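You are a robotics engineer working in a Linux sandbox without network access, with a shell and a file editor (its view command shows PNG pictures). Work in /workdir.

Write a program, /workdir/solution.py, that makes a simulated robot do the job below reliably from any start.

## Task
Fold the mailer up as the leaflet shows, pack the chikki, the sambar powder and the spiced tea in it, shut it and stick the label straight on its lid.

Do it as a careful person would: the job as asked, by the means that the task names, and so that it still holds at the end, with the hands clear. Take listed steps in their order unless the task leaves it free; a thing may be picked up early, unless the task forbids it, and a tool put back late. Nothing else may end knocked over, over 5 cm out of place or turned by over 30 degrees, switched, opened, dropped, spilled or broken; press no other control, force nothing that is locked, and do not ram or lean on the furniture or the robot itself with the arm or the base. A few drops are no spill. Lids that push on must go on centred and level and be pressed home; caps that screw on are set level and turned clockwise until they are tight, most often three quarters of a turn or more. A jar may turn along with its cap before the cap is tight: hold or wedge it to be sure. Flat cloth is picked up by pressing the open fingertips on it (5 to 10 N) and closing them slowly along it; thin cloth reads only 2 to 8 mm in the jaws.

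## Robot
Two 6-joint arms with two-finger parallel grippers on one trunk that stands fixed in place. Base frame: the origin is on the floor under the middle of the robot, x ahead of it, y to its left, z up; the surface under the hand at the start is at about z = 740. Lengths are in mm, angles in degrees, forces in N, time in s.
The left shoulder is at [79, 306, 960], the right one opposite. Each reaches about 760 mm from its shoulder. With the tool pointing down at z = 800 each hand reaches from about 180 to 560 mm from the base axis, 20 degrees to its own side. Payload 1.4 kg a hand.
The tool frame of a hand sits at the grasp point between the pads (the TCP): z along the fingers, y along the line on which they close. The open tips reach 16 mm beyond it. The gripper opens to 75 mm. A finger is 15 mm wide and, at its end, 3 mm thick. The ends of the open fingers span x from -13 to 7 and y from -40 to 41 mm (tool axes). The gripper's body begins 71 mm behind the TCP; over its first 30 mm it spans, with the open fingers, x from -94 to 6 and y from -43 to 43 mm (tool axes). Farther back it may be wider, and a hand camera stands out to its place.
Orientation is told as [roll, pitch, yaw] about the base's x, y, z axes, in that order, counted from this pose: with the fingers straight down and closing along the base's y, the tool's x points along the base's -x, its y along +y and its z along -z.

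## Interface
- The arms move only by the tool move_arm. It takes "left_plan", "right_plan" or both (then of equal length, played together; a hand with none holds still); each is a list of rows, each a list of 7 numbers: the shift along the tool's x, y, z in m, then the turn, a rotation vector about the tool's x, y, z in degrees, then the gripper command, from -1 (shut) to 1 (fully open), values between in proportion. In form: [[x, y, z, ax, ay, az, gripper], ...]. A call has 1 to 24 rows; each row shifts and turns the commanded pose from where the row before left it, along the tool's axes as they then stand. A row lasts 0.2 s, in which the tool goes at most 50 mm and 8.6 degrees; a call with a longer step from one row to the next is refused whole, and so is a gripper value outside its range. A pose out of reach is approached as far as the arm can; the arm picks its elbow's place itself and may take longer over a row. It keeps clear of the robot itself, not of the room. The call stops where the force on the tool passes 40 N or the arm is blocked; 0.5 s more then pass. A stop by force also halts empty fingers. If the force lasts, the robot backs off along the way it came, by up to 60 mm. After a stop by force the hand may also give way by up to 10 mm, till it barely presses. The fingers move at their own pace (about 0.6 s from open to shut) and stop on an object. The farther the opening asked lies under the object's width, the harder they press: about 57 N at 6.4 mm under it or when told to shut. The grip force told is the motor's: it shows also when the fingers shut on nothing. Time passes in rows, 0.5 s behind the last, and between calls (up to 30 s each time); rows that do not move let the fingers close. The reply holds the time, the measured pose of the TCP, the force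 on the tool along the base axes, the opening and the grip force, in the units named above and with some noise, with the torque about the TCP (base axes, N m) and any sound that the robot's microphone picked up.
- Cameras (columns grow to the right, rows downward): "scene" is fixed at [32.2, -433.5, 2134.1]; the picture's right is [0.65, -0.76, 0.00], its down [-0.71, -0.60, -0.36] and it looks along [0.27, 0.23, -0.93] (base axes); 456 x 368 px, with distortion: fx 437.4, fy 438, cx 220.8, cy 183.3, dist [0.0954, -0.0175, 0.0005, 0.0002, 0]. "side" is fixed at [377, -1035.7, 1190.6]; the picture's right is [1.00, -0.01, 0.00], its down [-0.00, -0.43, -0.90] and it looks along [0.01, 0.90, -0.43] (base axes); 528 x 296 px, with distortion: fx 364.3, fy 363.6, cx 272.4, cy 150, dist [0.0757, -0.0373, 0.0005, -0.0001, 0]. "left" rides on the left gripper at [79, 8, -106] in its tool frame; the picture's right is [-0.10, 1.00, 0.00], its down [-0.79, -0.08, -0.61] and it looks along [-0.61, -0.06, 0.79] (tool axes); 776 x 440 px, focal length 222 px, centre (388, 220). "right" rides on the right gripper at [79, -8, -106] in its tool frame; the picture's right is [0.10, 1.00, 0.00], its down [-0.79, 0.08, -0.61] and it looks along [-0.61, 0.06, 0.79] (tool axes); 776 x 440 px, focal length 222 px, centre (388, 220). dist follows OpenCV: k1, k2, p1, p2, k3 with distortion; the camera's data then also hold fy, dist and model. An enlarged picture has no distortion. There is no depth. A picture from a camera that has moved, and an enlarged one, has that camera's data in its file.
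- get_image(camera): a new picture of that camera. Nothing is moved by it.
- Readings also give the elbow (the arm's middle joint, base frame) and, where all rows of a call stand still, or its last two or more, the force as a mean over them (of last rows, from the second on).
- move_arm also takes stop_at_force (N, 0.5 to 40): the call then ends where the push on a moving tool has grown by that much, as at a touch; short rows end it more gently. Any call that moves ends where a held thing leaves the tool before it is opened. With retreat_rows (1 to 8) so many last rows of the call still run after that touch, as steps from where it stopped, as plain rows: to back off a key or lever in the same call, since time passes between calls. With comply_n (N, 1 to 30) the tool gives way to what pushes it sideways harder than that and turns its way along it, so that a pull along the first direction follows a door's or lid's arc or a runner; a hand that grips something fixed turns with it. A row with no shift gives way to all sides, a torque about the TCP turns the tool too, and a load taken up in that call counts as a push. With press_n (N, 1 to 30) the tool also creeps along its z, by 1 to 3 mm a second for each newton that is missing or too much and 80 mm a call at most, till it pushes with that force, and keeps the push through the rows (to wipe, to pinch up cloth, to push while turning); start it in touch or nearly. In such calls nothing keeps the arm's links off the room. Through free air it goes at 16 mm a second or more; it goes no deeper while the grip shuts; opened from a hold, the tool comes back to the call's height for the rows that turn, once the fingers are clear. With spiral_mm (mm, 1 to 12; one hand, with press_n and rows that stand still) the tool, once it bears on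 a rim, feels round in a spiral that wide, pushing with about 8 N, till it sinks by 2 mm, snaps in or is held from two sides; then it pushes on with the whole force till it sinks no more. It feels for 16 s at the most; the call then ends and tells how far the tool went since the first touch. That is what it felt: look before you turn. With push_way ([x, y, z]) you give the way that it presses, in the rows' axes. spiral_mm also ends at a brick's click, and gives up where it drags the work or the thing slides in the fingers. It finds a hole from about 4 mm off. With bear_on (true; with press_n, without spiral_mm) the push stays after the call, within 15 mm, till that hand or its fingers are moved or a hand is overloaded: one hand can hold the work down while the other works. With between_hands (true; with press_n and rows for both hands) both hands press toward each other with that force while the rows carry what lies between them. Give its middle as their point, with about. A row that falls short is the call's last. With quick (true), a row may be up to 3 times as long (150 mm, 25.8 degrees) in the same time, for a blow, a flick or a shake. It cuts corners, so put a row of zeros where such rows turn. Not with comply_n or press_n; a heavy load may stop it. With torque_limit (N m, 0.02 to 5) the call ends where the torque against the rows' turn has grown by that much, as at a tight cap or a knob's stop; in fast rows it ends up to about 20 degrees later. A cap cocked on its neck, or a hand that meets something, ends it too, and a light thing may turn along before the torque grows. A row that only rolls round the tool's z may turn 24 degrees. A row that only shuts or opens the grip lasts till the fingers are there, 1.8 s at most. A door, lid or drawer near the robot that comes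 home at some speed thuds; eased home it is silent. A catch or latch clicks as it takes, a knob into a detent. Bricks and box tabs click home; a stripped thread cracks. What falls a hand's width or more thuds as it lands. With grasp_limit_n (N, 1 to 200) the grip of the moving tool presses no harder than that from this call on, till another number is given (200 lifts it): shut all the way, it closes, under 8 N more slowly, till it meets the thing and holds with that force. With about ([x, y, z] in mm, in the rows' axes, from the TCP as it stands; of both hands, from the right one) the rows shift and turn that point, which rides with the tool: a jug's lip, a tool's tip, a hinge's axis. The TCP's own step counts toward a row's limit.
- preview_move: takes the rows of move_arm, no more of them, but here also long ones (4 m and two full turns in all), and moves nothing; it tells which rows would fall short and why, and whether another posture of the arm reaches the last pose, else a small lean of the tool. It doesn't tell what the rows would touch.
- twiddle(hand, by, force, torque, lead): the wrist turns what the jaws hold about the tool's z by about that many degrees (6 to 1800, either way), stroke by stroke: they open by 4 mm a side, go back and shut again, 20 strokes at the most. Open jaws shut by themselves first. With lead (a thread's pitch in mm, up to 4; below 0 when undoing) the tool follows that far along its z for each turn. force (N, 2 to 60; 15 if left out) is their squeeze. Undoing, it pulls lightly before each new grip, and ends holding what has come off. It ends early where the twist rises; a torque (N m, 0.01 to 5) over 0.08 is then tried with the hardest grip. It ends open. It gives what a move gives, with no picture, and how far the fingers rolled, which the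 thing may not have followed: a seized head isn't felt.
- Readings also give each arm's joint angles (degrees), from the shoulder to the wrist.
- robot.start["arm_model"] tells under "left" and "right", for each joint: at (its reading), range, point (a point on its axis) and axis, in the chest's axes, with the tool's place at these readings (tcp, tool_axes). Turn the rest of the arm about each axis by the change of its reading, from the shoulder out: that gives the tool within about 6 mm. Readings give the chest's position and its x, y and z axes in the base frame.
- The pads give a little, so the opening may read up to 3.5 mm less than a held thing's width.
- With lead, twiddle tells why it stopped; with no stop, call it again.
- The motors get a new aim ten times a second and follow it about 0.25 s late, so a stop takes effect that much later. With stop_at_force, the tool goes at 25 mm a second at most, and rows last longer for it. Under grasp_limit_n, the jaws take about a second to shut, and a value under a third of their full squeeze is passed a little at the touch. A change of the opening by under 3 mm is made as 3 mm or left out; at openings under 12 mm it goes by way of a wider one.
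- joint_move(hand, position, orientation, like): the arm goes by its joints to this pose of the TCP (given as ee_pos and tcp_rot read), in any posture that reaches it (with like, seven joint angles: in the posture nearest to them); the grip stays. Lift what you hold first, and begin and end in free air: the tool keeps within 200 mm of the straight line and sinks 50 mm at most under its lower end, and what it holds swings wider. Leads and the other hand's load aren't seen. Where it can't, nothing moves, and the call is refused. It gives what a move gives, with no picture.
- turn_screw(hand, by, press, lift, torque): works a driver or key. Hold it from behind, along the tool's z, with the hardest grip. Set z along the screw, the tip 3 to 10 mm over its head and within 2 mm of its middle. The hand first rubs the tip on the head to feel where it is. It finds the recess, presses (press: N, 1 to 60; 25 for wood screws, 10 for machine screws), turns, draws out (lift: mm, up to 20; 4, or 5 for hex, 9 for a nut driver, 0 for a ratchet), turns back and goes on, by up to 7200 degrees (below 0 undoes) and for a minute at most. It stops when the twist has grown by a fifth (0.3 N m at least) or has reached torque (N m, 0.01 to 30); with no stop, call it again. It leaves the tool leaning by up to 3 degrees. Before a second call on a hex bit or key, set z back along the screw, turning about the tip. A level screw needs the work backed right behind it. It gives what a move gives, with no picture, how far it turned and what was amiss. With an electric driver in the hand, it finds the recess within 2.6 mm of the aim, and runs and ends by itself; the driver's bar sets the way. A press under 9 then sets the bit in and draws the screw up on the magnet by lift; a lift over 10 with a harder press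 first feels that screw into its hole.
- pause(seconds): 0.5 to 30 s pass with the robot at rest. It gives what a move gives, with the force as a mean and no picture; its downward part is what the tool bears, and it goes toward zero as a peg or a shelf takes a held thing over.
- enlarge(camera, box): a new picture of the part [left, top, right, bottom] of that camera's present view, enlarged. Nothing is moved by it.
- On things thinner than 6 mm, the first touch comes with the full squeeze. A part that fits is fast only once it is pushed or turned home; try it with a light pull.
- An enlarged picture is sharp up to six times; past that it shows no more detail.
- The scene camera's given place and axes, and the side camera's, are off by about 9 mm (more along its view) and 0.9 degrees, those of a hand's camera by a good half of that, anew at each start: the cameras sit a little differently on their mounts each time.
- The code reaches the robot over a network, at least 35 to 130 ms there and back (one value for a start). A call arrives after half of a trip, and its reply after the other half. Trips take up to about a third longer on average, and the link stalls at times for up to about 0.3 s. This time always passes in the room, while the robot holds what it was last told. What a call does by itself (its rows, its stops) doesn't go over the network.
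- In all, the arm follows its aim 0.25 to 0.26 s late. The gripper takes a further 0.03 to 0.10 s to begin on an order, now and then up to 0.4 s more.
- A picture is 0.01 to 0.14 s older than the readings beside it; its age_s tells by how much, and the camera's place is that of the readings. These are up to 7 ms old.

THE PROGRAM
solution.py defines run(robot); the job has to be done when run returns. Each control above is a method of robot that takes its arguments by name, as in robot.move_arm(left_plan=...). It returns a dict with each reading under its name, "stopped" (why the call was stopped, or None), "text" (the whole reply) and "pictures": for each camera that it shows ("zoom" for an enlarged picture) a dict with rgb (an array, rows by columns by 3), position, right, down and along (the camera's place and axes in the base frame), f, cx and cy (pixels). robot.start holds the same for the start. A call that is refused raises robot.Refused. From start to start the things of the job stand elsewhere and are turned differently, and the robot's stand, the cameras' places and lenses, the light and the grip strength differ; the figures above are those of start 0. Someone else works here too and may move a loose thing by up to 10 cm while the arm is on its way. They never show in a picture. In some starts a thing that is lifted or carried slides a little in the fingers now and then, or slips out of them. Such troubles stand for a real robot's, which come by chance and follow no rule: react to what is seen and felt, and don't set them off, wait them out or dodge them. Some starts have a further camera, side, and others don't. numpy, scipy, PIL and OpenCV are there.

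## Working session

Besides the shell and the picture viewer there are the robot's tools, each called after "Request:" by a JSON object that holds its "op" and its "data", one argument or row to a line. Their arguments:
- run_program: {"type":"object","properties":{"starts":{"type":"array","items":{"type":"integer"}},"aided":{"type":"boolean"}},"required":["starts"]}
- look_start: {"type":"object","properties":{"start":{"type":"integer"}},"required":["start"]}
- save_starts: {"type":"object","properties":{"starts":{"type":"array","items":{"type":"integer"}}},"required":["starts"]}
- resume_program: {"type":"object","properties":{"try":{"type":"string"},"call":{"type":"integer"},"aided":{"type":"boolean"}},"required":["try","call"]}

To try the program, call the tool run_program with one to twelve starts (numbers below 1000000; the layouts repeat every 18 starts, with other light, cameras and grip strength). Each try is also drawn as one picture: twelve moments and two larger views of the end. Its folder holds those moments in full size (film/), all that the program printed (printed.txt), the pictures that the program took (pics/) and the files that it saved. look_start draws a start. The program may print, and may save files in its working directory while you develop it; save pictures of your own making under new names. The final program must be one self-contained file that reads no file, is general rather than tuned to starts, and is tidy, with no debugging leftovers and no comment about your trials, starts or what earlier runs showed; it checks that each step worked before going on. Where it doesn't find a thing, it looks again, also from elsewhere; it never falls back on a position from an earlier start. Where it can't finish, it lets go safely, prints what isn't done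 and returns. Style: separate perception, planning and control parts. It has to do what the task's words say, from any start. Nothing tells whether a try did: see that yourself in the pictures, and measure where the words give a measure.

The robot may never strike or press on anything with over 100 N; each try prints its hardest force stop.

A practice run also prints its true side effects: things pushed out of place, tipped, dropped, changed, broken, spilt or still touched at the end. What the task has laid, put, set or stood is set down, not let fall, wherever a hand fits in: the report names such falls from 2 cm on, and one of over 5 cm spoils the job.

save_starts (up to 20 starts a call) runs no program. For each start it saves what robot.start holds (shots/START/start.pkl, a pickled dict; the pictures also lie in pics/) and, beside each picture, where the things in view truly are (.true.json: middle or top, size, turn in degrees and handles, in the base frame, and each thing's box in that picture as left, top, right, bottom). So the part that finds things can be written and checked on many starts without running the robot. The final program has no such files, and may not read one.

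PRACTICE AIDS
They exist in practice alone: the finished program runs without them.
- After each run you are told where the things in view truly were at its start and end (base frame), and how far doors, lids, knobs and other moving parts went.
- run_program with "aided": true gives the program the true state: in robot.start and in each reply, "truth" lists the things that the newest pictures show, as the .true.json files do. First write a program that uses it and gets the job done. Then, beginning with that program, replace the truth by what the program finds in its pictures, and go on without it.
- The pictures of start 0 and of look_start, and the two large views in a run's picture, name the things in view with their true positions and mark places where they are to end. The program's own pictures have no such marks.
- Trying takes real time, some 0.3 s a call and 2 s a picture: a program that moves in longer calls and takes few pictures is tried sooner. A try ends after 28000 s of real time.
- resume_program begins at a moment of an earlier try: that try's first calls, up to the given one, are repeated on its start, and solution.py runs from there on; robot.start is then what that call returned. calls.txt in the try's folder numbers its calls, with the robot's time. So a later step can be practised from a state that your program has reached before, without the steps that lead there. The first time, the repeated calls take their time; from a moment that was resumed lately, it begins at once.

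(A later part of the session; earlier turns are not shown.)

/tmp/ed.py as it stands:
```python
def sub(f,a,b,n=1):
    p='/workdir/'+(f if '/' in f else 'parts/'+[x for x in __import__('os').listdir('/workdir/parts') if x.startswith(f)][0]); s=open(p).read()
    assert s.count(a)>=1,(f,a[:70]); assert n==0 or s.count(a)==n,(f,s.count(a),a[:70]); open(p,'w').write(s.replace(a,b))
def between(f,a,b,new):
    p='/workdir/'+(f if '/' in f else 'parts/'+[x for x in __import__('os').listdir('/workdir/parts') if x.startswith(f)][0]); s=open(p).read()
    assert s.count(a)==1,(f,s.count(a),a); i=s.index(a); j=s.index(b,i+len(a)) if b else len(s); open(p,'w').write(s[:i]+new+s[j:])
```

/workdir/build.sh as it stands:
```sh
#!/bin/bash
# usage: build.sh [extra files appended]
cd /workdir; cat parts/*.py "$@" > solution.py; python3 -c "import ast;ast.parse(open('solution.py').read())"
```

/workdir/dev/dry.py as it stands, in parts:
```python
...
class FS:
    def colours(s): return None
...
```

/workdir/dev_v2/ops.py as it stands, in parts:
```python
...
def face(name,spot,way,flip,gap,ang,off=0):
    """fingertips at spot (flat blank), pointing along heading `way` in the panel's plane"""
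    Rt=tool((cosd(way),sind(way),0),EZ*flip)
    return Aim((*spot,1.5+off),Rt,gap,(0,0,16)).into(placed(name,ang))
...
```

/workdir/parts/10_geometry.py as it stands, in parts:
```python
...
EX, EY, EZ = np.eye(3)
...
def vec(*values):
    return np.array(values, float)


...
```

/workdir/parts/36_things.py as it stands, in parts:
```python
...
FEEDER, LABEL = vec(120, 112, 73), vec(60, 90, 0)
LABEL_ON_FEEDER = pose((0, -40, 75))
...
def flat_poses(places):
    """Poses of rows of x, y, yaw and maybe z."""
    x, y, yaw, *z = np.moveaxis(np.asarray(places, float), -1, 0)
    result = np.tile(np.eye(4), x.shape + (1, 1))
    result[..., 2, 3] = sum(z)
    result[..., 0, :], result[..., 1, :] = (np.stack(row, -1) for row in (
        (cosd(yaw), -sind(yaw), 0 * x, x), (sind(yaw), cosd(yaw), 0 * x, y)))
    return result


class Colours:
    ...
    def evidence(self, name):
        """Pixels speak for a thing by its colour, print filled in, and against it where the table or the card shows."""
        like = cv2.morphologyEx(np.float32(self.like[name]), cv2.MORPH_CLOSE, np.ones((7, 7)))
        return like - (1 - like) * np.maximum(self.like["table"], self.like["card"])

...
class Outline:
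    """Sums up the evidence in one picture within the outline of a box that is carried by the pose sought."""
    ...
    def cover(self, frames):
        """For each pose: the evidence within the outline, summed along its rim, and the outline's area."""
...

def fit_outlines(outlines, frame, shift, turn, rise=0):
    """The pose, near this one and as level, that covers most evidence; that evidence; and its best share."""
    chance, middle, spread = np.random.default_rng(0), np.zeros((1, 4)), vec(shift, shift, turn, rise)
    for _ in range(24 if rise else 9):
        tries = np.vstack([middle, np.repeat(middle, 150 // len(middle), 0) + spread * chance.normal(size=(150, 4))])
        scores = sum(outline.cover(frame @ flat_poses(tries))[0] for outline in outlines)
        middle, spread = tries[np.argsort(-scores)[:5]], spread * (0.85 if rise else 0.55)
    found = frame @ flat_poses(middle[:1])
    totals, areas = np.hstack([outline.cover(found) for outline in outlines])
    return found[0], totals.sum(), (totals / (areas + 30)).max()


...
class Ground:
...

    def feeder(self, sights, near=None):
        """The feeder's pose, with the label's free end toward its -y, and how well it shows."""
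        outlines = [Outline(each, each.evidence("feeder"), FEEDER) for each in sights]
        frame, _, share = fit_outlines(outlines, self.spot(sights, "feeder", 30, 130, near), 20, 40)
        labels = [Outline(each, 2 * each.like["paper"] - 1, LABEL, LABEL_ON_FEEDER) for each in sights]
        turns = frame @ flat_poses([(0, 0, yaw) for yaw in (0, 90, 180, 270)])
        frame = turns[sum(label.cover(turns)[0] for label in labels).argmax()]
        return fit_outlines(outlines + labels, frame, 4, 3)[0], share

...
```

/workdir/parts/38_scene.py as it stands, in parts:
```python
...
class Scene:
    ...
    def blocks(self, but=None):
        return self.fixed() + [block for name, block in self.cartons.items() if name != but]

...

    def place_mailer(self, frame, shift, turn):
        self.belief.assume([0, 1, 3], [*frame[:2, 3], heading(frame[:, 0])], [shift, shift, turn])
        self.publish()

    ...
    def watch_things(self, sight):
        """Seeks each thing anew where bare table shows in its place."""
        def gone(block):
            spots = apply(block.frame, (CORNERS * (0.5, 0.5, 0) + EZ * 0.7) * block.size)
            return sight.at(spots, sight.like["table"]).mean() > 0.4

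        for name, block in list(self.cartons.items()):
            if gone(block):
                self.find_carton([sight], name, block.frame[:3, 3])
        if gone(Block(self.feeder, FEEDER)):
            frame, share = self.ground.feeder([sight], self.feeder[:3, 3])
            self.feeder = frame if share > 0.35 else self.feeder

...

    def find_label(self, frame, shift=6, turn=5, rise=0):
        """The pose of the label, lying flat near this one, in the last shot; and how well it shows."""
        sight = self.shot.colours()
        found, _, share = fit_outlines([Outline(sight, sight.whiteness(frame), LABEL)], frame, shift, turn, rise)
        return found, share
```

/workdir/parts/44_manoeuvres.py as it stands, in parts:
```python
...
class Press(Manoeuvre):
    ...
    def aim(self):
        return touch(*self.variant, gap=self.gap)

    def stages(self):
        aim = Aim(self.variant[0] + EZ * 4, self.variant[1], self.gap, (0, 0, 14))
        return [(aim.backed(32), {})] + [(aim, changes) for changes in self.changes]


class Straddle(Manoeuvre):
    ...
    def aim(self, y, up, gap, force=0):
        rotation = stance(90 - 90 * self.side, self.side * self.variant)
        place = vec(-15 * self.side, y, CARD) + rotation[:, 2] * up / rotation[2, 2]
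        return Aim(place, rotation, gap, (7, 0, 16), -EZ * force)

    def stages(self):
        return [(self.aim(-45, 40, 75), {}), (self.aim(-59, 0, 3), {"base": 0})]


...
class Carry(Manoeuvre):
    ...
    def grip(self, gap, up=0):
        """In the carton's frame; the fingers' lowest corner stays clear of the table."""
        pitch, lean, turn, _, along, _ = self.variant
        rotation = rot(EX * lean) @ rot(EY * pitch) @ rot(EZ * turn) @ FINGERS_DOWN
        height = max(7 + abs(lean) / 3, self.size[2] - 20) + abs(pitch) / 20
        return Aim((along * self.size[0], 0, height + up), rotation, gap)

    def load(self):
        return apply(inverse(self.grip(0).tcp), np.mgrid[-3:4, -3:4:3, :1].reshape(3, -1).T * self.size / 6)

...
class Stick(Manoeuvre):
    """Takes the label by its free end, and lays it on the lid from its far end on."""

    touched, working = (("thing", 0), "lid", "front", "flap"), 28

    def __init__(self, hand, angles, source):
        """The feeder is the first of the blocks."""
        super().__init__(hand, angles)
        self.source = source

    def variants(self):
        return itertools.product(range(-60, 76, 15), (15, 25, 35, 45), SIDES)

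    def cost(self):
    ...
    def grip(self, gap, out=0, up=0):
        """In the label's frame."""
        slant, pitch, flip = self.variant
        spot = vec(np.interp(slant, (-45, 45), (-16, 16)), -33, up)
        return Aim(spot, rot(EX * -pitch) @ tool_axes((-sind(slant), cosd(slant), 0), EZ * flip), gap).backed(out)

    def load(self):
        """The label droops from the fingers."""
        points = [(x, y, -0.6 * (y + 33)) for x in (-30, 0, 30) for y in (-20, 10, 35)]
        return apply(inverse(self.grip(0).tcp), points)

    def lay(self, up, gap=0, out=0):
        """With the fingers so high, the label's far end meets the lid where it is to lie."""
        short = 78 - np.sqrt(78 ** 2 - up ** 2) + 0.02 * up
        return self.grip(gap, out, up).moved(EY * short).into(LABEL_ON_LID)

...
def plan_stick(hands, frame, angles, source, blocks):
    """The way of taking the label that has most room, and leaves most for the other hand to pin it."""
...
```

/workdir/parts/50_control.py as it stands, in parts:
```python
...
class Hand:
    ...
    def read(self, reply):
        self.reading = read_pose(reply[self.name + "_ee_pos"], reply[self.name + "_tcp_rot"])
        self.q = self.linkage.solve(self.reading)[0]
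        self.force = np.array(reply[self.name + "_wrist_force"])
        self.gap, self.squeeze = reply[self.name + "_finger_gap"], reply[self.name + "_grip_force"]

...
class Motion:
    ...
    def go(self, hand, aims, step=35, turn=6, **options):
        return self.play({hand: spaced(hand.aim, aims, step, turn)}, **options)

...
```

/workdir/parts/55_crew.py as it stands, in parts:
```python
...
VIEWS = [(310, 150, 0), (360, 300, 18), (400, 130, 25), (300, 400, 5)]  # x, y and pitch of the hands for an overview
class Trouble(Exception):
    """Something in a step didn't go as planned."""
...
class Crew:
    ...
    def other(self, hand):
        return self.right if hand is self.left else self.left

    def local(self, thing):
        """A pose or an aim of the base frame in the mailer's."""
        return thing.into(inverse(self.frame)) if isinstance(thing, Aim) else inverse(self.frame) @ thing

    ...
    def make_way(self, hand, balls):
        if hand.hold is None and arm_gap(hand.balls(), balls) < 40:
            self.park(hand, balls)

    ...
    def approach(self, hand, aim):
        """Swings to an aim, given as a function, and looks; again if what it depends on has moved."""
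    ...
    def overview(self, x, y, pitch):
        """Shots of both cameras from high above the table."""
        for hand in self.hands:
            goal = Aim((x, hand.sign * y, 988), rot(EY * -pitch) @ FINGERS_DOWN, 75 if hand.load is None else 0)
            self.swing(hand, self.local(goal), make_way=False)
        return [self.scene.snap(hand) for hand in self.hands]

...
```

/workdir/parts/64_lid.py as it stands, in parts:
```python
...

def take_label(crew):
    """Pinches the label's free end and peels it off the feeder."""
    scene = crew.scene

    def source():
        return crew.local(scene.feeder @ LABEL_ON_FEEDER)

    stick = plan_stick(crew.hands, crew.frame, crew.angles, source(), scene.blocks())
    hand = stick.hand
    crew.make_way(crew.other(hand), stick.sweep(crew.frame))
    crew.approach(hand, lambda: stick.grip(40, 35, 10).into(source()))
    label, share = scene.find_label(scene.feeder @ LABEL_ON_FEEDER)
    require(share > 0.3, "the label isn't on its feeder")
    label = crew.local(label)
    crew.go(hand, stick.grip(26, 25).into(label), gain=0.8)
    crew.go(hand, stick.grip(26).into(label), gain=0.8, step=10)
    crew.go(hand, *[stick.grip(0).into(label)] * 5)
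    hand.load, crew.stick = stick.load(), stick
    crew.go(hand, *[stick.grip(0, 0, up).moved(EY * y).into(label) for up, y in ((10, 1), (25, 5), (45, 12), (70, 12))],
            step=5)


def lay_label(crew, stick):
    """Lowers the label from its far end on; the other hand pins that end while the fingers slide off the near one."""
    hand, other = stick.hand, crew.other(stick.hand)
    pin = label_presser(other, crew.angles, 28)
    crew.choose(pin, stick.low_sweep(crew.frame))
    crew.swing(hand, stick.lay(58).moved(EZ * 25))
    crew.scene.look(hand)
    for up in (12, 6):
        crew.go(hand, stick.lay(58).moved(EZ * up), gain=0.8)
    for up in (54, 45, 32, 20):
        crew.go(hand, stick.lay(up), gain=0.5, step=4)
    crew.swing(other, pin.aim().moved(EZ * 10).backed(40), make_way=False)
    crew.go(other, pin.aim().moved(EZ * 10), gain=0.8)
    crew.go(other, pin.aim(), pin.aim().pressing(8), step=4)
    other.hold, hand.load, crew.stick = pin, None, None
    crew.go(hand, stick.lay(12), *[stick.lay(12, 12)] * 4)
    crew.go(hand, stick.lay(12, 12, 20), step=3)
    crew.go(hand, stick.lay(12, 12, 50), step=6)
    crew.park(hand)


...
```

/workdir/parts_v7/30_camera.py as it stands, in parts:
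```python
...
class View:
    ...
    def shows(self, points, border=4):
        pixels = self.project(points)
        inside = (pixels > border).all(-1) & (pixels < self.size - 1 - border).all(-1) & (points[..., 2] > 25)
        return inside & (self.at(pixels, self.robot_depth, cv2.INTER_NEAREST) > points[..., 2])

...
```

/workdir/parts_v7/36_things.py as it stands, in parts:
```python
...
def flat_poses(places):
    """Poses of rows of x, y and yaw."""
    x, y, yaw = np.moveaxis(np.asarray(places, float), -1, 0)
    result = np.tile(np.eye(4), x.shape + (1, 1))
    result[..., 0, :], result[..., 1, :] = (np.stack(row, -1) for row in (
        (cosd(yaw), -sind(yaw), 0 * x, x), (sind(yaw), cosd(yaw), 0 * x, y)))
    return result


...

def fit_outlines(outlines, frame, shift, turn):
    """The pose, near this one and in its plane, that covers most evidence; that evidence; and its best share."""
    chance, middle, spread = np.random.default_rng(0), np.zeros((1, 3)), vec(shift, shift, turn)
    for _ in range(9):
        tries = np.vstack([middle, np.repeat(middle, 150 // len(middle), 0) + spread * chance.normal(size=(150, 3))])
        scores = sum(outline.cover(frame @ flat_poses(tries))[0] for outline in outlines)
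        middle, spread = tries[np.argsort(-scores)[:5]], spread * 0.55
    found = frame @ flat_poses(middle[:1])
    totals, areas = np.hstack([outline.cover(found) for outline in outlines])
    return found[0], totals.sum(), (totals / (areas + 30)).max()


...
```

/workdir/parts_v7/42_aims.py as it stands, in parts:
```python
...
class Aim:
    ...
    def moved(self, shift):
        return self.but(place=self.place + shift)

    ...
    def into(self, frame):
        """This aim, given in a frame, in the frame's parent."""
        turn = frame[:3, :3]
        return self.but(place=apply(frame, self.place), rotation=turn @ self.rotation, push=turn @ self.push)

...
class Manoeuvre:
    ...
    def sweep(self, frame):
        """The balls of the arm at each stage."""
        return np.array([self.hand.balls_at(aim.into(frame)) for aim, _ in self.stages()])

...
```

```bash
cd /workdir && cat parts/60_things.py parts/62_walls.py
```

```text
# ============================================================================
# Control: finding things, moving cartons, and bringing the mailer to its place
# ============================================================================

def survey(crew):
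    """Finds the mailer and the other things, from further views as long as one is missing."""
    scene, shots, missing = crew.scene, [], ["mailer"]
    for view in VIEWS:
        new = crew.overview(*view)
        if "mailer" in missing and not scene.seek_mailer(new, np.r_[-180:180:4], 350):
            continue
        for shot in new if shots else ():
            scene.fit(shot)
        shots += new
        missing = scene.find_things(shots, CARTONS) if len(shots) > 2 else ["things"]
        if not missing:
            break
    require(not missing, "not found: " + ", ".join(missing))
    for hand in crew.hands:
        calibrate(crew, hand)
    scene.find_things(shots, CARTONS)
    scene.surveyed = True


def calibrate(crew, hand):
    """Looks at the blank from several postures, from which the arm's own errors come out."""
    foot, shots = hand.linkage.foot * (1, 1, 0), []
    toward = crew.frame[:3, 3] * (1, 1, 0) - foot
    spot = foot + unit(toward) * min(np.linalg.norm(toward), 420) + EZ * crew.frame[2, 3]
    for height, pitch, lean, turn in ((55, 0, 0, 0), (80, 0, -25, -90), (80, -25, 15, -30)):
        rotation = (rot(EZ * (heading(toward) + 45 * hand.sign)) @ rot(EY * pitch) @ rot(EX * lean * hand.sign)
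                    @ rot(EZ * turn * hand.sign))
        crew.swing(hand, crew.local(Aim(spot + EZ * height, rotation @ FINGERS_DOWN, 75)))
        crew.scene.look(hand)
        shots.append(crew.scene.shot)
    crew.scene.learn_fingertips(hand, shots)
    crew.park(hand)


def seek_carton(crew, name):
    """Finds a carton that has been dropped or moved."""
    for view in VIEWS:
        if crew.scene.find_carton([shot.colours() for shot in crew.overview(*view)], name, tumbled=True):
            return
    raise Unfinished(f"finding the {name}")


def plan_carry(crew, name, choices):
    """How to take a carton to the first of some choices that there is room for, or else to the one with most.

    A choice is a function that gives, for a hand, the poses in the mailer's frame where it may set the carton down.
    """
    block, found = crew.scene.cartons[name], []
    for targets in choices:
        ways = [Carry(hand, crew.angles, block.size, crew.local(block.frame), targets(hand)) for hand in crew.hands]
        found.append(best_of(ways, crew.frame, crew.scene.neighbours(name)))
        if found[-1][0] > 0.35:
            break
    ease, carry = max(found, key=first)
    require(ease > -0.5, "no hand reaches it")
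    return carry


def spare_targets(crew, name, free):
    """The choice of setting a carton down where the table is free."""
    scene = crew.scene
    return lambda hand: [crew.local(spot) for spot in spare_spots(scene.ground, free, hand, scene.blocks(but=name))]


def pick_up(crew, name, choices):
    scene = crew.scene
    for _ in range(3):
        block, carry = scene.cartons[name], plan_carry(crew, name, choices)
        hand = carry.hand
        crew.release(crew.other(hand))
        crew.make_way(crew.other(hand), carry.sweep(crew.frame))
        crew.swing(hand, carry.take(carry.source, 55).but(gap=75))
        scene.look(hand)
        if not scene.sharpen_carton(name):
            seek_carton(crew, name)
            require(name in scene.cartons, "it lies in the box already")
        elif remoteness(block.frame, scene.cartons[name].frame) < 40:
            break
    else:
        raise Trouble("it keeps moving")
    source = crew.local(scene.cartons[name].frame)
    crew.go(hand, carry.take(source, 28), gain=0.8)
    crew.go(hand, carry.take(source), gain=0.5, step=15)
    del scene.cartons[name]
    crew.grip(hand, carry.take(source).but(gap=0), block.size[1] - 8, rows=6, grasp_limit_n=28)
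    require(hand.gap < block.size[1] + 6, "the fingers aren't on its sides")
    hand.load, crew.carry = carry.load(), carry
    crew.go(hand, *[carry.take(source, up).but(gap=0) for up in (10, 60)])


def set_down(crew):
    carry, hand, in_box = crew.carry, crew.carry.hand, within_box(crew.carry.target)
    crew.swing(hand, carry.put(0, 95 if in_box else 55))
    if in_box:
        crew.look(hand)
        crew.go(hand, carry.put(0, 70), gain=0.8)
    require(hand.gap > carry.size[1] - 8, "it has slipped out")
    crew.go(hand, carry.put(0, 28), gain=0.8, step=20)
    crew.go(hand, carry.put(0), step=8, may_stop=True)
    hand.load, free = None, crew.here(hand).but(gap=hand.gap + 6)
    crew.go(hand, *[free] * 4, free.backed(18), step=8, may_stop=True)
    crew.go(hand, free.backed(30), free.but(gap=free.gap - 10).backed(60), free.backed(100), grasp_limit_n=200)


def move_carton(crew, name, *choices):
    """Carries a carton to a target, from wherever it is now, and sees where it has come to lie."""
    scene = crew.scene
    try:
        if crew.carry is None:
            if name not in scene.cartons:
                return seek_carton(crew, name)
            pick_up(crew, name, choices)
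        hand, target = crew.carry.hand, crew.carry.target
        set_down(crew)
    finally:
        if crew.carry and (crew.carry.hand.load is None or crew.carry.hand.gap < crew.carry.size[1] - 8):
            crew.carry.hand.load = crew.carry = None
    scene.expect({}, 0)
    scene.look(hand)
    if not scene.find_carton([scene.shot.colours()], name, (crew.frame @ target)[:3, 3]):
        seek_carton(crew, name)


def clear_ground(crew, frames, balls):
    """Moves aside the cartons that lie where the mailer is to go, or the arms."""
    scene, ground = crew.scene, crew.scene.ground
    free = needed_ground(ground, frames, crew.angles, np.concatenate([balls, crew.needed]))
    for name in [name for name in CARTONS if name not in {*scene.packed, *crew.immovable}]:
        def clear():
            block = scene.cartons.get(name)
            cells = block and ground.cell(apply(block.frame, CORNERS * block.size))
            return name in scene.packed or (block is not None and free[tuple(cells.T)].min() > 0)

        crew.ensure(f"moving the {name} aside", clear, lambda: move_carton(crew, name, spare_targets(crew, name, free)),
                    4, lambda: crew.carry is None)
        if not clear():
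            crew.immovable.add(name)


def shove(crew, nudges):
    """Both hands push the flat blank along by its notches."""
    move = nudges[0].move
    for nudge_ in nudges:
        crew.swing(nudge_.hand, nudge_.aim(0, 16, 50))
    before = crew.frame.copy()
    for hand in crew.hands:
        crew.look(hand)
    require(remoteness(before, crew.frame) < 25, "the mailer has moved")
    for each in nudges:
        crew.go(each.hand, each.aim(0, 16, 10), gain=0.8)
    crew.together({each.hand: [each.aim(0, 16), each.aim(0, 16).pressing(3)] for each in nudges}, step=10)
    parts, ways = np.linspace(0, 1, 2 + int(remoteness(np.eye(4), move) / 10)), {}
    for each in nudges:
        aims = [each.aim(0, 16)] + [each.aim(part) for part in parts]
        ahead = [unit(b.place - a.place + 1e-6) for a, b in zip(aims, aims[1:])]
        ways[each.hand] = [aim.but(push=1.5 * way - 3 * EZ) for aim, way in zip(aims, ahead + ahead[-1:])]
    try:
        crew.together(ways)
        crew.together({each.hand: [each.aim(1, 0, 2), each.aim(1, 4, 12), each.aim(1, 4, 70)] for each in nudges})
    finally:
        crew.scene.place_mailer(crew.frame @ move, 12, 4)
    for hand in crew.hands:
        crew.look(hand)


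def drag(crew, grip, goal):
    """One hand pulls the mailer along by a wall."""
    hand, base = grip.hand, crew.angles["base"]
    crew.engage(grip)
    crew.park(crew.other(hand), np.concatenate([grip.sweep(crew.frame), grip.sweep(goal)]), [goal])
    crew.take_hold(grip, 1)
    aim, move = crew.here(hand).pressing(1), crew.local(goal)
    for parts in (np.linspace(0, 1, 6)[1:], [1]):
        crew.go(hand, *[aim.into(blend(np.eye(4), move, part)) for part in parts], step=15, gain=vec(0.8, 0.8, 0))
    crew.scene.place_mailer(goal, 6, 2)
    crew.release(hand)
    crew.scene.expect({name: crew.before[name] for name in ("base", "front")}, 3 + abs(base) / 4)
    crew.look(hand)


def bring_nearer(crew):
    """Gets the mailer nearer to its place, in the way that its present shape allows."""
    scene, goal = crew.scene, crew.place
    way = [blend(crew.frame, goal, part) for part in np.linspace(0, 1, 6)]
    if crew.angles["front"] < 60:
        nudges = plan_shove(crew.hands, crew.frame, goal, scene.ground, scene.fixed())
        require(nudges, "there is no way to shove it")
        way += [crew.frame @ blend(np.eye(4), nudges[0].move, part) for part in (0.5, 1)]
        before = crew.frame.copy()
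        clear_ground(crew, way, np.concatenate([each.sweep(crew.frame) for each in nudges]))
        require(remoteness(before, crew.frame) < 25, "the mailer has moved")
        shove(crew, nudges)
    else:
        grips = [WallGrip(hand, crew.angles) for hand in crew.hands if rolled(crew.angles, -hand.sign)]
        grips = grips or [Straddle(hand, crew.angles) for hand in crew.hands]
        grip = max(grips, key=lambda each: min(each.choose(frame, scene.fixed()) for frame in (goal, crew.frame)))
        clear_ground(crew, way, grip.sweep(crew.frame))
        drag(crew, grip, goal)


def move_for(crew, steps, bearable):
    """Brings the mailer to where some steps have room, and clears the cartons out of their way."""
    scene = crew.scene
    crew.place = choose_place(steps, crew.frame.copy(), crew.angles, scene.ground, scene.fixed(), crew.depth, bearable)
    sweeps = [best_of(each, crew.place, scene.fixed())[1].sweep(crew.place) for each in steps]
    crew.needed = np.concatenate(sweeps + [crew.needed] * (len(steps) == 1))
    crew.ensure("bringing the mailer within reach", lambda: remoteness(crew.frame, crew.place) < 22,
                lambda: bring_nearer(crew), 4, lambda: True)
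    clear_ground(crew, [crew.frame], crew.needed)


def make_room(crew, *manoeuvres):
    """Of manoeuvres with the same end, the one with most room, once the mailer lies where there is enough."""
    move_for(crew, [manoeuvres], 0.45)
    return best_of(manoeuvres, crew.frame, crew.scene.blocks())[1]


# ============================================================================
# Control: folding the walls
# ============================================================================

def rolled(angles, side):
    return angles["outer", side] > 82 and sum(angles[name] for name in strip(side)) > 255


def seated(side):
    return {**dict(zip(strip(side), (90, 85, 95))), **dict.fromkeys(ears(side), 89.5)}


def sprung(side):
    """The shape of a rolled side wall whose tabs haven't held."""
    return dict(zip(strip(side) + ears(side), (51, 44, 63, 85, 72)))


def start_panel(crew, name):
    """Bends a flat panel so far that a finger gets at it."""
    lever = crew.engage(make_room(crew, *[Lever(hand, crew.angles, name) for hand in crew.hands]))
    hand, aim, wide, tight, force = lever.hand, lever.aim, lever.span + 8, lever.span - 14, 20
    crew.approach(hand, lambda: aim(0, wide, wide, up=30))
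    for squeeze in (14, 15, 17):
        crew.go(hand, aim(0, wide, wide, up=10), gain=vec(0.7, 0.7, 0))
        crew.go(hand, aim(0, wide, wide), aim(0, wide, wide, 6, pinning=0), aim(0, wide, wide, force, pinning=0.6), step=4)
        crew.go(hand, *[aim(0, lever.span, tight, force, pinning=0.7, pull=3)] * 6, grasp_limit_n=squeeze)
        if abs(hand.gap - lever.span + 0.5) < 3.5 or squeeze > 16:
            break
        crew.insist(hand, aim(0, lever.span, hand.gap + 4, 6), aim(0, wide, wide, up=4), step=20)
        lever.rest, force = lever.rest + 0.7, force + 2  # the pinning finger has slid, or the other one has stuck
    require(hand.gap > lever.span - 8, "the fingers shut on nothing")
    span, tilts, hand.trim = hand.gap, np.linspace(0, lever.top, int(lever.top / 3) + 2)[1:], np.zeros(3)
    shares = np.interp(tilts, (30, 45), (1, 0.85))
    way = [aim(tilt, span, tight, force * share, pull=lever.pull * share) for tilt, share in zip(tilts, shares)]
    crew.strain(hand, aim(0, span, tight, force, pinning=0.8, pull=lever.pull), *way)
    crew.wait(lever.hold)
    tilt, free = lever.top / 2 + 4, min(hand.gap + 10, 75)
    crew.go(hand, aim(tilt, span, tight, force, pull=lever.pull / 2), aim(tilt, span, free, 0.7 * force),
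            aim(tilt, span, free, 6), step=20, may_stop=True)
    crew.insist(hand, aim(tilt, span, free, up=8), aim(0, span, free, up=60), step=20)
    expected = dict.fromkeys([name] + ["base"] * (name == "back"), 0.3 * (lever.top - 7))
    crew.scene.expect({lever.panel.parent: 0} if name[0] == "inner" else {}, 1, 5)
    unhook = (lambda: free_finger(crew, hand, aim(0, span, free, up=3))) if name == "back" else None
    crew.inspect(hand, expected, 7, crew.short_of(expected), unhook)


def base_holder(crew, hand):
    return Press(hand, crew.angles, [(-hand.sign * x, y, CARD) for x in (10, 40) for y in (-15, 15)], ["table", "base"])


def free_finger(crew, hand, down):
    """A fingertip wedged in a slit has lifted the blank: it is put down again, and held while that hand leaves."""
    up, holder = crew.here(hand), base_holder(crew, crew.other(hand))
    crew.insist(hand, down, step=15)
    crew.choose(holder, hand.balls())
    crew.take_hold(holder, 12)
    crew.insist(hand, up, step=10)
    crew.release(holder.hand)
    crew.scene.expect({}, 0, 8)


def fold_front(crew):
    hand, angles = crew.right, crew.angles
    holder = Press(crew.left, angles, [(x, 85, CARD) for x in (-20, -50)], ["table"] + NAMES,
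                   [stance(180, lean) for lean in (-40, -30, -20)], 75)
    push = crew.engage(make_room(crew, PushOver(hand, angles)), holder)

    def at_edge(drive=0, load=0.0, out=0, up=0):
        return push.aim(angles["front"], min(push.WIDTH * sind(angles["front"]), 22), drive, load, out, up)

    def driving(angle):
        over = np.interp(angle, (50, 90), (min(push.WIDTH * sind(start), 22), 18))
        return push.aim(angle, over, np.interp(angle, (10, 30, 60, 90), (6, 4, 1, 0)))

    crew.approach(hand, lambda: at_edge(out=14, up=40))
    start = angles["front"]
    crew.go(hand, at_edge(out=12, up=10), gain=0.8)
    crew.go(hand, at_edge(out=12), at_edge(out=12).pressing(2), step=5)
    if start < 40:
        crew.go(hand, at_edge().but(push=(0, 3, -2)), at_edge(5, 0.3), step=4)
    stops = [start] + [angle for angle in (30, 50, 70, 90, 108, 122, 133, 142) if angle > start + 5] + [push.TOP] * 3
    for a, b in zip(stops, stops[1:]):
        crew.go(hand, *map(driving, np.linspace(a, b, 5)[1:]), gain=0.6)
    crew.wait(5)
    crew.ease_off(hand, *[push.aim(90 + (push.TOP - 90) * part, 18, 0, part) for part in np.linspace(1, 0, 5)])
    crew.go(hand, push.aim(80, 18, 0, 0), push.aim(80, 18, 0, 0, up=50))
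    crew.scene.expect({("front ear", side): -10 for side in SIDES}, 8)
    expected = {"front": spring_back(push.TOP)}
    crew.inspect(hand, expected, 6, crew.short_of(expected))


def fold_back(crew):
    scene, angles = crew.scene, crew.angles
    lift = make_room(crew, *[LiftBack(hand, angles) for hand in crew.hands])
    hand, bias = lift.hand, 0.0
    crew.engage(lift, Straddle(crew.other(hand), angles), 16)

    def lead(start, end, slant, load=1.0, gain=0.7):
        """Leads the wall to a shape, sees with the other hand's camera how far it falls short, and tells that."""
        nonlocal bias
        aims = [lift.aim(shape, slant, 0, load) for shape in np.linspace(start, end, 5)[1:]]
        blocked = crew.strain(hand, *aims)
        require(hand.gap > 1, "the wing has slipped out")
        if blocked:
            return 0
        back, lid = (placed(name, lift.shape(*end))[:3, 2] for name in ("back", "lid"))
        twist = turn_of(crew.local(hand.tcp)[:3, :3] @ aims[-1].rotation.T)[0]
        felt = end[0] + np.degrees((crew.miss(hand, aims[-1]) - lid * np.radians(twist) * 48) @ back / 62.7)
        scene.expect_lid(felt + bias, end[0] + end[1] + twist, {lift.wing: end[2], "front": 93, "base": 0})
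        if scene.look(crew.other(hand)):
            bias = angles["back"] - felt
        hand.trim = (hand.trim + gain * back * np.radians(end[0] - angles["back"]) * 62.7).clip(-18, 18)
        return end[0] - angles["back"]

    scene.expect({name: angles[name] for name in ("back", "lid")}, 5)
    crew.approach(hand, lambda: lift.ready(55).moved(EZ * 10))
    crew.go(hand, lift.ready(44), gain=0.8)
    crew.go(hand, lift.ready(), gain=0.8)
    now, slant = (angles["back"], angles["lid"], lift.FOLD), lift.variant[0]
    for index, shapes in enumerate(lift.lifts):
        if index:
            crew.wait(2)
            hand.trim *= 0.3
            lead(now, (spring_back(now[0]) + 2, now[1] / 2, lift.FOLD), slant, 0.2, 0)
            now, hand.trim = (angles["back"] - 2, angles["lid"], lift.FOLD), np.zeros(3)
            slants = np.r_[slant, np.linspace(slant, lift.variant[index], 5), lift.variant[index]]
            crew.go(hand, *[lift.aim(now, each, 14, 0) for each in slants])
        slant = lift.variant[index]
        crew.grip(hand, lift.aim(now, slant, 0, 0), rows=3)
        for shape in shapes:
            short, now = lead(now, shape, slant), shape
    if short > 3:
        lead(now, now, slant)
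    crew.wait(5)
    way = np.linspace((*now, 1), (*lift.END, 0), 8)[1:]
    crew.ease_off(hand, *[lift.aim(each[:3], slant, 0, each[3]) for each in way])
    crew.insist(hand, *[lift.aim(lift.END, slant, 34, 0)] * 3, lift.aim(lift.END, slant, 34, 0, 50))
    scene.expect({lift.wing: 10, "front": crew.before["front"]}, 6)
    crew.inspect(hand, {"back": lift.END[0] - 4, "lid": lift.END[1]})


def fold_ear(crew, hand, name):
    side, angles = -hand.sign, crew.angles
    holder = Press(crew.other(hand), angles, [(-side * 140, y, CARD) for y in (-40, 0, 40)], ["table"] + strip(-side))
    fold = crew.engage(make_room(crew, EarFold(hand, angles, name)), holder)
    top = fold.variant[2]

    def bent(angle, gap=0, out=0):
        return fold.aim(gap, out, fold.shape(angle))

    crew.approach(hand, lambda: fold.ready(26, 50))
    crew.go(hand, fold.ready(26, 35), gain=0.8)
    crew.go(hand, fold.ready(26), gain=0.5, step=20)
    crew.grip(hand, fold.ready(0), rows=3)
    crew.go(hand, *map(bent, np.linspace(fold.start(), top, 22)[1:]), turn=7)
    require(hand.gap > 1, "the ear has slipped out")
    axis = placed(fold.wall, fold.shape(0))[:3, :3] @ PANELS[name].axis
    lag = turn_of(bent(top).rotation @ crew.local(hand.tcp)[:3, :3].T) @ axis
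    if np.linalg.norm(crew.miss(hand, bent(top))) < 8:
        crew.go(hand, *[bent(top + lag.clip(0, 6))] * 3)
    crew.wait(4)
    rest = spring_back(top) + 2
    crew.go(hand, *map(bent, np.linspace(top, rest, 9)[1:]), turn=7)
    crew.insist(hand, *[bent(rest, 22)] * 3, bent(rest, 22, 50))
    crew.inspect(hand, {name: rest}, 5)


def side_holder(crew, hand, rolling):
    """How the other hand holds the mailer while this one works on its side wall."""
    other, side, angles = crew.other(hand), -hand.sign, crew.angles
    if rolled(angles, -side):
        return WallGrip(other, angles), 12
    if rolling:
        return EarGrip(other, angles, ("back ear", -side)), 8
    return base_holder(crew, other), 17


def scoop_up(crew, scoop):
    """Gets a finger under a side strip that lies almost flat, and lifts its end."""
    hand = scoop.hand
    crew.approach(hand, lambda: scoop.under(255, 40))
    low = np.clip(30 * sind(crew.angles["inner", scoop.side]) - 1.5, 2.5, 6)  # half way between table and card
    crew.go(hand, scoop.under(245, 12), gain=0.8)
    crew.go(hand, scoop.under(240, low), gain=0.6)
    deepest, held = scoop.under(218, low), scoop.aim(scoop.shape(*scoop.WAY[0]))
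    crew.go(hand, deepest.but(push=-EX * scoop.side), step=6)
    crew.go(hand, *[deepest.toward(held, part) for part in (0.25, 0.5, 0.75)])
    crew.grip(hand, held, rows=3)


def pinch_up(crew, scoop):
    """Takes a side strip whose end stands off the table already."""
    hand = scoop.hand
    crew.approach(hand, lambda: scoop.aim(scoop.now(), 34, 50))
    crew.go(hand, scoop.aim(scoop.now(), 34, 32), gain=0.8)
    crew.go(hand, scoop.aim(scoop.now(), 34), gain=0.5)
    crew.grip(hand, scoop.aim(scoop.now()), rows=3)


def raise_side(crew, hand):
    scoop = crew.engage(make_room(crew, Scoop(hand, crew.angles)), *side_holder(crew, hand, False))

    def way(a, b):
        return [scoop.aim(scoop.shape(*each)) for each in np.linspace(a, b, 5)[1:]]

    (pinch_up if scoop.aim(scoop.now()).place[2] > 28 else scoop_up)(crew, scoop)
    for a, b in zip(scoop.WAY, scoop.WAY[1:]):
        crew.go(hand, *way(a, b), gain=0.5, step=20)
    require(hand.gap > 1, "the wall has slipped out")
    crew.wait(3)
    crew.go(hand, *way(scoop.WAY[-1], scoop.END), step=20)
    rest = scoop.shape(*scoop.END)
    crew.insist(hand, *[scoop.aim(rest, 25)] * 3, scoop.aim(rest, 25, 45))
    crew.inspect(hand, rest, 7)


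def roll_side(crew, hand):
    roll = crew.engage(make_room(crew, Roll(hand, crew.angles)), *side_holder(crew, hand, True))
    crew.approach(hand, lambda: roll.ready(25))
    crew.keep_upright(crew.other(hand))
    crew.go(hand, roll.ready(12), gain=0.8)
    clicks, way = crew.motion.clicks, roll.way()
    crew.doubts[roll.side] = sprung(roll.side)
    for each in way[:-1]:
        gain = 0.5 if each[0] < 110 else vec(0, 0, 0.5 * (each[0] < 140))
        stop = crew.insist(hand, roll.aim(*each), gain=gain, step=10)
        require(not stop, stop)
    shut = roll.aim(*way[-1]).on_point((0, 0, 16)).but(gap=0).pressing(0)
    for up in (4, 9):
        crew.insist(hand, *[shut.moved(EZ * up)] * 4)
        if hand.gap < 11:
            break
        crew.insist(hand, *[shut.moved(EZ * 9).but(gap=hand.gap + 6)] * 2)  # the tabs have jammed on the base
    require(5 < hand.gap < 11, "the wall isn't between the fingers")
    draw_tabs_in(crew, hand, shut.moved(crew.miss(hand, shut) * (0, 1, 1) - hand.trim * (0, 1, 1)), 7, clicks)
    for squeeze in (None, 9, 12):
        if squeeze:
            crew.attempt("tucking a side wall in", lambda: tuck_side(crew, hand, squeeze, clicks))
        if rolled(crew.angles, roll.side) or crew.motion.clicks > clicks:
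            crew.attempt("pressing a side wall home", lambda: seat_side(crew, hand))
        if crew.motion.clicks >= clicks + 2 or not rolled(crew.angles, roll.side):
            break
    if crew.motion.clicks > clicks:
        del crew.doubts[roll.side]
        crew.scene.lock(seated(roll.side))


def draw_tabs_in(crew, hand, shut, squeeze, clicks):
    """The fingers hold the rolled wall lightly and slide down on it, which takes its inner side along."""
    crew.insist(hand, *[shut.pressing(2)] * 6, grasp_limit_n=squeeze)
    if hand.squeeze > squeeze + 9:  # too hard a grip holds the tabs beside their slots
        crew.insist(hand, *[shut.but(gap=hand.gap + 4)] * 2)
        crew.insist(hand, *[shut.pressing(2)] * 7, grasp_limit_n=squeeze + 1)
    height = crew.miss(hand, shut)[2]
    for force in (8, 13, 17, 21, 25):
        if crew.motion.clicks < clicks + 2 and crew.miss(hand, shut)[2] > height - 6:
            crew.insist(hand, *[shut.pressing(force)] * 2)
    crew.wait(2)
    crew.withdraw(hand, 80)
    crew.inspect(hand, seated(-hand.sign), 4)


def tuck_side(crew, hand, squeeze, clicks):
    """Takes a rolled wall whose tabs stand beside their slots between the fingers again."""
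    grip = WallGrip(hand, crew.angles)
    crew.choose(grip, crew.other(hand).balls())
    crew.approach(hand, lambda: grip.aim(32, 50))
    crew.go(hand, grip.aim(32, 32), gain=0.8)
    crew.go(hand, grip.aim(24, -14), gain=0.5, step=20)
    draw_tabs_in(crew, hand, grip.aim(0, -14), squeeze, clicks)


def seat_side(crew, hand):
    """Presses a rolled wall down, so that its tabs click home."""
    side = -hand.sign
    press = Press(hand, crew.angles, [(side * (WALL_X - 1), -10, WALL_TOP)], walls(side))
    crew.choose(press, crew.other(hand).balls())
    crew.take_hold(press, 22)
    crew.release(hand)
    crew.inspect(hand, seated(side), 4)
```

```bash
cd /workdir && sed -n 1,60p parts/42_aims.py; cat dev/ed.py; grep -n "take_label" -A14 runs/092_start24/log.txt | cut -c1-200 | head -40
```

```text
# ============================================================================
# Planning: aims for a hand, and manoeuvres made of them
# ============================================================================

class Aim:
    """Where a point of the hand is to be, how the tool is turned, how far it is open and how it pushes there."""

    def __init__(self, place, rotation, gap=0.0, on=(0, 0, 16), push=(0, 0, 0)):
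        self.on, self.gap, self.push = np.array(on, float), float(gap), np.array(push, float)
        self.place, self.rotation = np.array(place, float), rotation

    @property
    def tcp(self):
        return pose(self.place - self.rotation @ self.on, self.rotation)

    def but(self, **changes):
        return Aim(**{**vars(self), **changes})

    def moved(self, shift):
        return self.but(place=self.place + shift)

    def on_point(self, on):
        """The same pose of the tool, told by another of its points."""
        return self.but(on=on, place=apply(self.tcp, on))

    def backed(self, distance):
        return self.moved(-self.rotation[:, 2] * distance)

    def pressing(self, force):
        return self.but(push=-EZ * force)

    def into(self, frame):
        """This aim, given in a frame, in the frame's parent."""
        turn = frame[:3, :3]
        return self.but(place=apply(frame, self.place), rotation=turn @ self.rotation, push=turn @ self.push)

    def toward(self, goal, part):
        start = apply(self.tcp, goal.on)
        return Aim(start + (goal.place - start) * part,
                   self.rotation @ rot(turn_of(self.rotation.T @ goal.rotation) * part),
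                   self.gap + (goal.gap - self.gap) * part, goal.on, self.push + (goal.push - self.push) * part)


def stance(camera, lean=0, pitch=0):
    """The tool's rotation with its camera toward a heading, its body leaning to +x and its fingers pitched to +y."""
    return rot(EX * pitch) @ rot(EY * lean) @ rot(EZ * (camera - 180)) @ FINGERS_DOWN


def make_stances(tilts):
    """Rotations of the tool, spread evenly over these tilts from straight down."""
    return [rot(vec(cosd(way), sind(way), 0) * tilt) @ rot(EZ * roll) @ FINGERS_DOWN for tilt in tilts
            for way in np.linspace(0, 360, 1 + int(27 * sind(tilt)), endpoint=False) for roll in range(0, 360, 20)]


STANCES = make_stances((0, 12, 24, 36, 48))


def touch(place, rotation, way=-EZ, gap=0.0):
def sub(f,a,b,n=1):
    p='/workdir/'+(f if '/' in f else 'parts/'+[x for x in __import__('os').listdir('/workdir/parts') if x.startswith(f)][0]); s=open(p).read()
    assert s.count(a)>=1,(f,a[:70]); assert n==0 or s.count(a)==n,(f,s.count(a),a[:70]); open(p,'w').write(s.replace(a,b))
def between(f,a,b,new):
    p='/workdir/'+(f if '/' in f else 'parts/'+[x for x in __import__('os').listdir('/workdir/parts') if x.startswith(f)][0]); s=open(p).read()
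    assert s.count(a)==1,(f,s.count(a),a); i=s.index(a); j=s.index(b,i+len(a)) if b else len(s); open(p,'w').write(s[:i]+new+s[j:])
673:== #586 t1144 cpu109 take_label
674-   park L
675-    #589 look R None q0.38/10 d [0. 0. 0.] E(343 1 -101) T(343 -3 -103 t0) 
676-    label 0.63 (422 -297 -81) label T(417 -302 815 y-82 t0)
677-     #590 go R [282.4  84.9  91.2] e [ 0.7 -1.7 -0.5] trim [-0.6  1.4  0.4] F [-1.2 -0.3  1.5] g26.5 
678-     #591 go R [282.7 103.2  74.2] e [-0.7  1.   0.8] trim [ 0.   0.6 -0.2] F [-0.9 -3.1  2.6] g26.5 
679-#592 STOP move_arm ['right_plan'] stopped in row 2 (right hand): the force on the tool passed its limit at 40 N (the readings are from after the stop); the commanded pose is now the me
680-#592 TEXT stopped in row 2 (right hand): the force on the tool passed its limit at 40 N (the readings are from after the stop); the commanded pose is now the me
681-!!! #592 sticking the label on: stopped in row 2 (right hand): the force on the tool passed its limit at 40 N (the readings are from after the stop); the commanded pose is now the measured one
682-     #593 go R [279.2  38.6 150.4] e [ 0.4  0.5 -4.5] trim [ 0.   0.6 -0.2] F [ 1.2  1.3 -1.1] g0.2/52 
683-   park L
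684-   park R
685-    #596 look L True q0.84/62 d [ 0.2 -2.7  0.1] E(343 -0 -102) T(343 -3 -103 t0) lid=89/92 flap=92/88
686-    #597 look R True q0.79/58 d [-0.8 -1.7  0.1] E(343 -1 -102) T(343 -3 -103 t0) lid=89/92 flap=92/88
687-   recovered E(343 -1 -102) T(343 -3 -103 t0) front=90/89 back=90/91 lid=89/92 flap=92/88 fe+=90/90 be+=90/90 w+=91/91 o+=89/90 t+=86/85 i+=95/95 fe-=90/90 be-=90/90 w-=94/93 o-=89/90 t-=85/89 i-=
--
689:== #597 t1161 cpu111 take_label
690-   park L
691-    #600 look R True q0.44/10 d [ 0.4  0.2 -0. ] E(343 -1 -102) T(343 -3 -103 t0) 
692-    label 0.10 (443 -293 -80) label T(333 -306 793 y-131 t101)
693-!!! #600 sticking the label on: the label isn't on its feeder
694-   park L
695-   park R
696-    #603 look L True q0.85/67 d [ 0.2 -0.5  0. ] E(343 -1 -102) T(343 -3 -103 t0) lid=89/92 flap=92/88
697-    #604 look R True q0.73/23 d [-0.2 -0.1  0.1] E(343 -1 -102) T(343 -3 -103 t0) lid=90/92 flap=92/88
698-   recovered E(343 -1 -102) T(343 -3 -103 t0) front=90/89 back=90/91 lid=90/92 flap=92/88 fe+=90/90 be+=90/90 w+=91/91 o+=89/90 t+=86/85 i+=95/95 fe-=90/90 be-=90/90 w-=95/93 o-=89/90 t-=85/89 i-=
699-== #604 t1171 cpu113 stick_label
700:== #604 t1171 cpu113 take_label
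701-   park L
702-    #607 look R True q0.44/10 d [ 0.3  0.1 -0. ] E(342 -1 -102) T(343 -3 -103 t0) 
703-    label 0.27 (443 -299 -81) label T(336 -308 793 y-98 t105)
704-!!! #607 sticking the label on: the label isn't on its feeder
705-   park L
706-   park R
707-    #610 look L True q0.85/67 d [ 0.1 -0.1  0. ] E(343 -1 -102) T(343 -3 -103 t0) lid=90/92 flap=92/88
708-    #611 look R True q0.74/39 d [-0.2  0.6  0.1] E(342 -1 -102) T(343 -3 -103 t0) lid=91/92 flap=92/88
709-   recovered E(342 -1 -102) T(343 -3 -103 t0) front=90/89 back=90/91 lid=91/92 flap=92/88 fe+=90/90 be+=90/90 w+=91/91 o+=89/90 t+=86/85 i+=95/95 fe-=90/90 be-=90/90 w-=95/93 o-=89/90 t-=85/89 i-=
710-!!! #611 Failed: sticking the label on. Not done: stick the label straight on the lid.
711-   park L
712-   park R
```

```bash
cd /workdir && cat > /tmp/e.py <<'E'
exec(open('dev/ed.py').read())
# label: grip spot, look from higher, gentle closing
sub('44','''    touched, working = (("thing", 0), "lid", "front", "flap"), 28
''','''    touched, working = (("thing", 0), "lid", "front", "flap"), 28
    FREE = 79  # the label's length ahead of the fingertips
''')
sub('44','(-16, 16)), -33, up)','(-16, 16)), LABEL[1] / 2 - self.FREE, up)')
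sub('44','-0.6 * (y + 33))','-0.6 * (y + self.FREE - LABEL[1] / 2))')
sub('44','short = 78 - np.sqrt(78 ** 2 - up ** 2)','short = self.FREE - np.sqrt(self.FREE ** 2 - up ** 2)')
sub('44','''    def stages(self):
        return [(self.grip(26, out).into(self.source), {}) for out in (30, 0)] + [(self.lay(up, 2), {}) for up in (58, 12)]
''','''    def stages(self):
        taking = [aim.into(self.source) for aim in (self.view(), self.grip(26, 30), self.grip(26))]
        return [(aim, {}) for aim in taking + [self.lay(58, 2), self.lay(12, 2)]]
''')
sub('44','''    def load(self):
        """The label droops''','''    def view(self):
        """From here the camera sees the label's whole face."""
        return self.grip(40, 35, 45)

    def load(self):
        """The label droops''')
between('64','def take_label','def lay_label','''def take_label(crew):
    """Pinches the label's free end and peels it off the feeder."""
    scene = crew.scene

    def source():
        return crew.local(scene.feeder @ LABEL_ON_FEEDER)

    stick = plan_stick(crew.hands, crew.frame, crew.angles, source(), scene.blocks())
    hand = stick.hand
    crew.make_way(crew.other(hand), stick.sweep(crew.frame))
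    crew.approach(hand, lambda: stick.view().into(source()))
    label, share = scene.find_label(scene.feeder @ LABEL_ON_FEEDER)
    if share < 0.4:
        seek_feeder(crew)
        raise Trouble("the label isn't where it was")
    label = crew.local(label)
    crew.go(hand, stick.grip(26, 25).into(label), gain=0.8, step=20)
    crew.go(hand, stick.grip(26).into(label), gain=0.8, step=10)
    hand.load, crew.stick = stick.load(), stick
    crew.go(hand, *[stick.grip(0).into(label)] * 4, step=8, may_stop=True)
    crew.go(hand, *[stick.grip(0, 0, up).moved(EY * y).into(label) for up, y in ((10, 1), (25, 5), (45, 12), (70, 12))],
            step=5)


''')
sub('60','def plan_carry(','''def seek_feeder(crew):
    scene = crew.scene
    for view in VIEWS:
        frame, share = scene.ground.feeder([shot.colours() for shot in crew.overview(*view)])
        if share > 0.35:
            scene.feeder = frame
            return


def plan_carry(''')
sub('36','''    def feeder(self, sights, near=None):
        """The feeder's pose, with the label's free end toward its -y, and how well it shows."""
        outlines = [Outline(each, each.evidence("feeder"), FEEDER) for each in sights]
''','''    def feeder(self, sights, was=None):
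        """The feeder's pose, with the label's free end toward its -y, and how well it shows.

        was: its former pose, if it can only have been shifted a little.
        """
        outlines = [Outline(each, each.evidence("feeder"), FEEDER) for each in sights]
        near = None if was is None else was[:3, 3]
''')
sub('36','''        frame = turns[sum(label.cover(turns)[0] for label in labels).argmax()]
        return fit_outlines(outlines + labels, frame, 4, 3)[0], share''','''        scores = sum(label.cover(turns)[0] for label in labels) if was is None else turns[:, :3, 0] @ was[:3, 0]
        return fit_outlines(outlines + labels, turns[scores.argmax()], 4, 3)[0], share''')
sub('38','self.ground.feeder([sight], self.feeder[:3, 3])','self.ground.feeder([sight], self.feeder)')
# drop the free-height option
sub('36','''    """Poses of rows of x, y, yaw and maybe z."""
    x, y, yaw, *z = np.moveaxis(np.asarray(places, float), -1, 0)
    result = np.tile(np.eye(4), x.shape + (1, 1))
    result[..., 2, 3] = sum(z)
''','''    """Poses of rows of x, y and yaw."""
    x, y, yaw = np.moveaxis(np.asarray(places, float), -1, 0)
    result = np.tile(np.eye(4), x.shape + (1, 1))
''')
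sub('36','def fit_outlines(outlines, frame, shift, turn, rise=0):','def fit_outlines(outlines, frame, shift, turn):')
sub('36','np.zeros((1, 4)), vec(shift, shift, turn, rise)\n    for _ in range(24 if rise else 9):','np.zeros((1, 3)), vec(shift, shift, turn)\n    for _ in range(9):')
sub('36','size=(150, 4)','size=(150, 3)')
sub('36','spread * (0.85 if rise else 0.55)','spread * 0.55')
sub('38','shift=6, turn=5, rise=0','shift=6, turn=5')
sub('38','frame, shift, turn, rise)','frame, shift, turn)')
E
python3 /tmp/e.py && grep -n "rise" parts/*; cat dev/dry.py | head -70; ./build.sh dev/log.py && time python3 dev/dry.py 4 | tail -5; grep '!!!\|END\|CRASH' viz/dry4/log.txt | cut -c1-200
```

```text
parts/34_belief.py:78:            surprise = seen - measure() + slopes @ (self.values - prior)
parts/34_belief.py:79:            self.values[:] = prior + across @ np.linalg.solve(slopes @ across + np.linalg.inv(information), surprise)
import sys,os,glob
S=int(sys.argv[1]); os.makedirs('/workdir/viz/dry%d'%S,exist_ok=True); os.chdir('/workdir/viz/dry%d'%S)
for f in sorted(glob.glob('/workdir/parts/*.py')): exec(compile(open(f).read(),f,'exec'))
import pickle
START=pickle.load(open('/workdir/shots/10/start.pkl','rb')); w=pickle.load(open('/workdir/dev/W.pkl','rb'))[S]
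class Fake:
    class Refused(Exception): pass
    def __init__(s):
        s.start=START; s.T={h:read_pose(START[h+'_ee_pos'],START[h+'_tcp_rot']) for h in('left','right')}; s.g={'left':75,'right':75}; s.t=0
    def reply(s):
        r={'stopped':None,'text':'','clock':s.t}
        for h,T in s.T.items():
            g=s.g[h]; c=CREW[0]; hand=c.left if h=='left' else c.right
            r.update({h+'_ee_pos':T[:3,3],h+'_tcp_rot':told_angles(T),h+'_wrist_force':[0,0,0],h+'_grip_force':0,h+'_finger_gap':max(g,2.1) if hand.load is None or not c.carry else c.carry.size[1]})
        return r
    def move_arm(s,left_plan=None,right_plan=None,**k):
        for h,p in (('left',left_plan),('right',right_plan)):
            for row in p or []:
                assert np.linalg.norm(row[:3])<=0.05 and np.linalg.norm(row[3:6])<=8.6 and len(p)<=24
                s.T[h]=s.T[h]@nudge(np.r_[np.array(row[:3])*1000,row[3:6]]); s.g[h]=(row[6]+1)*37.5
        s.t+=0.2*len(left_plan or right_plan)+0.6; return s.reply()
    def pause(s,seconds): s.t+=seconds; return s.reply()
    def joint_move(s,**k): return s.reply()
class FS:
    def colours(s): return None
_req=require
def require(c,t):
    if t and ('shut on nothing' in t or 'slipped' in t or 'between the' in t): return
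    _req(c,t)
Scene.snap=lambda s,h:FS()
def look(s,h,g=()): s.shot=FS(); s.belief.covariance*=0; return True
Scene.look=look; Scene.learn_fingertips=lambda *a:None; Scene.sharpen_carton=lambda s,n:True; Scene.find_label=lambda s,F,*a:(F,1)
def seek(s,*a): s.belief.values[2]=740; s.place_mailer(w['M'],1,1); return True
Scene.seek_mailer=seek
def things(s,*a):
    G=Ground.__new__(Ground); vars(G).update(w['G']); s.ground,s.feeder,s.leaflet=G,w['F'],Block(**w['leaf']); s.cartons.update({n:Block(**c) for n,c in w['C'].items()}); return []
Scene.find_things=things
def fc(s,sg,n,near=None,tumbled=False):
    F=s.frame@PUT[0]; s.cartons[n]=Block(pose((*F[:2,3],740),rot(EZ*heading(F[:,0]))),CARTONS[n]); return True
Scene.find_carton=fc; PUT=[None]
_sd=set_down
def set_down(c): PUT[0]=c.carry.target; _sd(c)
def expect_lid(s,back,slope,o): s.expect({'back':back,'lid':slope-back,**o},1)
Scene.expect_lid=expect_lid
exec(compile(open('/workdir/dev/log.py').read(),'log.py','exec'))
Scene.fit=lambda *a:True
run(Fake())
!!! #465 Failed: packing the chikki. Not done: pack the cartons; shut the lid; stick the label straight on the lid.
END #467 t906 cpu54 E(360 5 -90) front=88/0 back=88/0 lid=-27/0 fe+=90/0 be+=90/0 o+=90/0 t+=85/0 i+=95/0 fe-=90/0 be-=90/0 w-=10/0 o-=90/0 t-=85/0 i-=95/0    
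real	0m53.903s
user	0m52.927s
sys	0m1.125s
```

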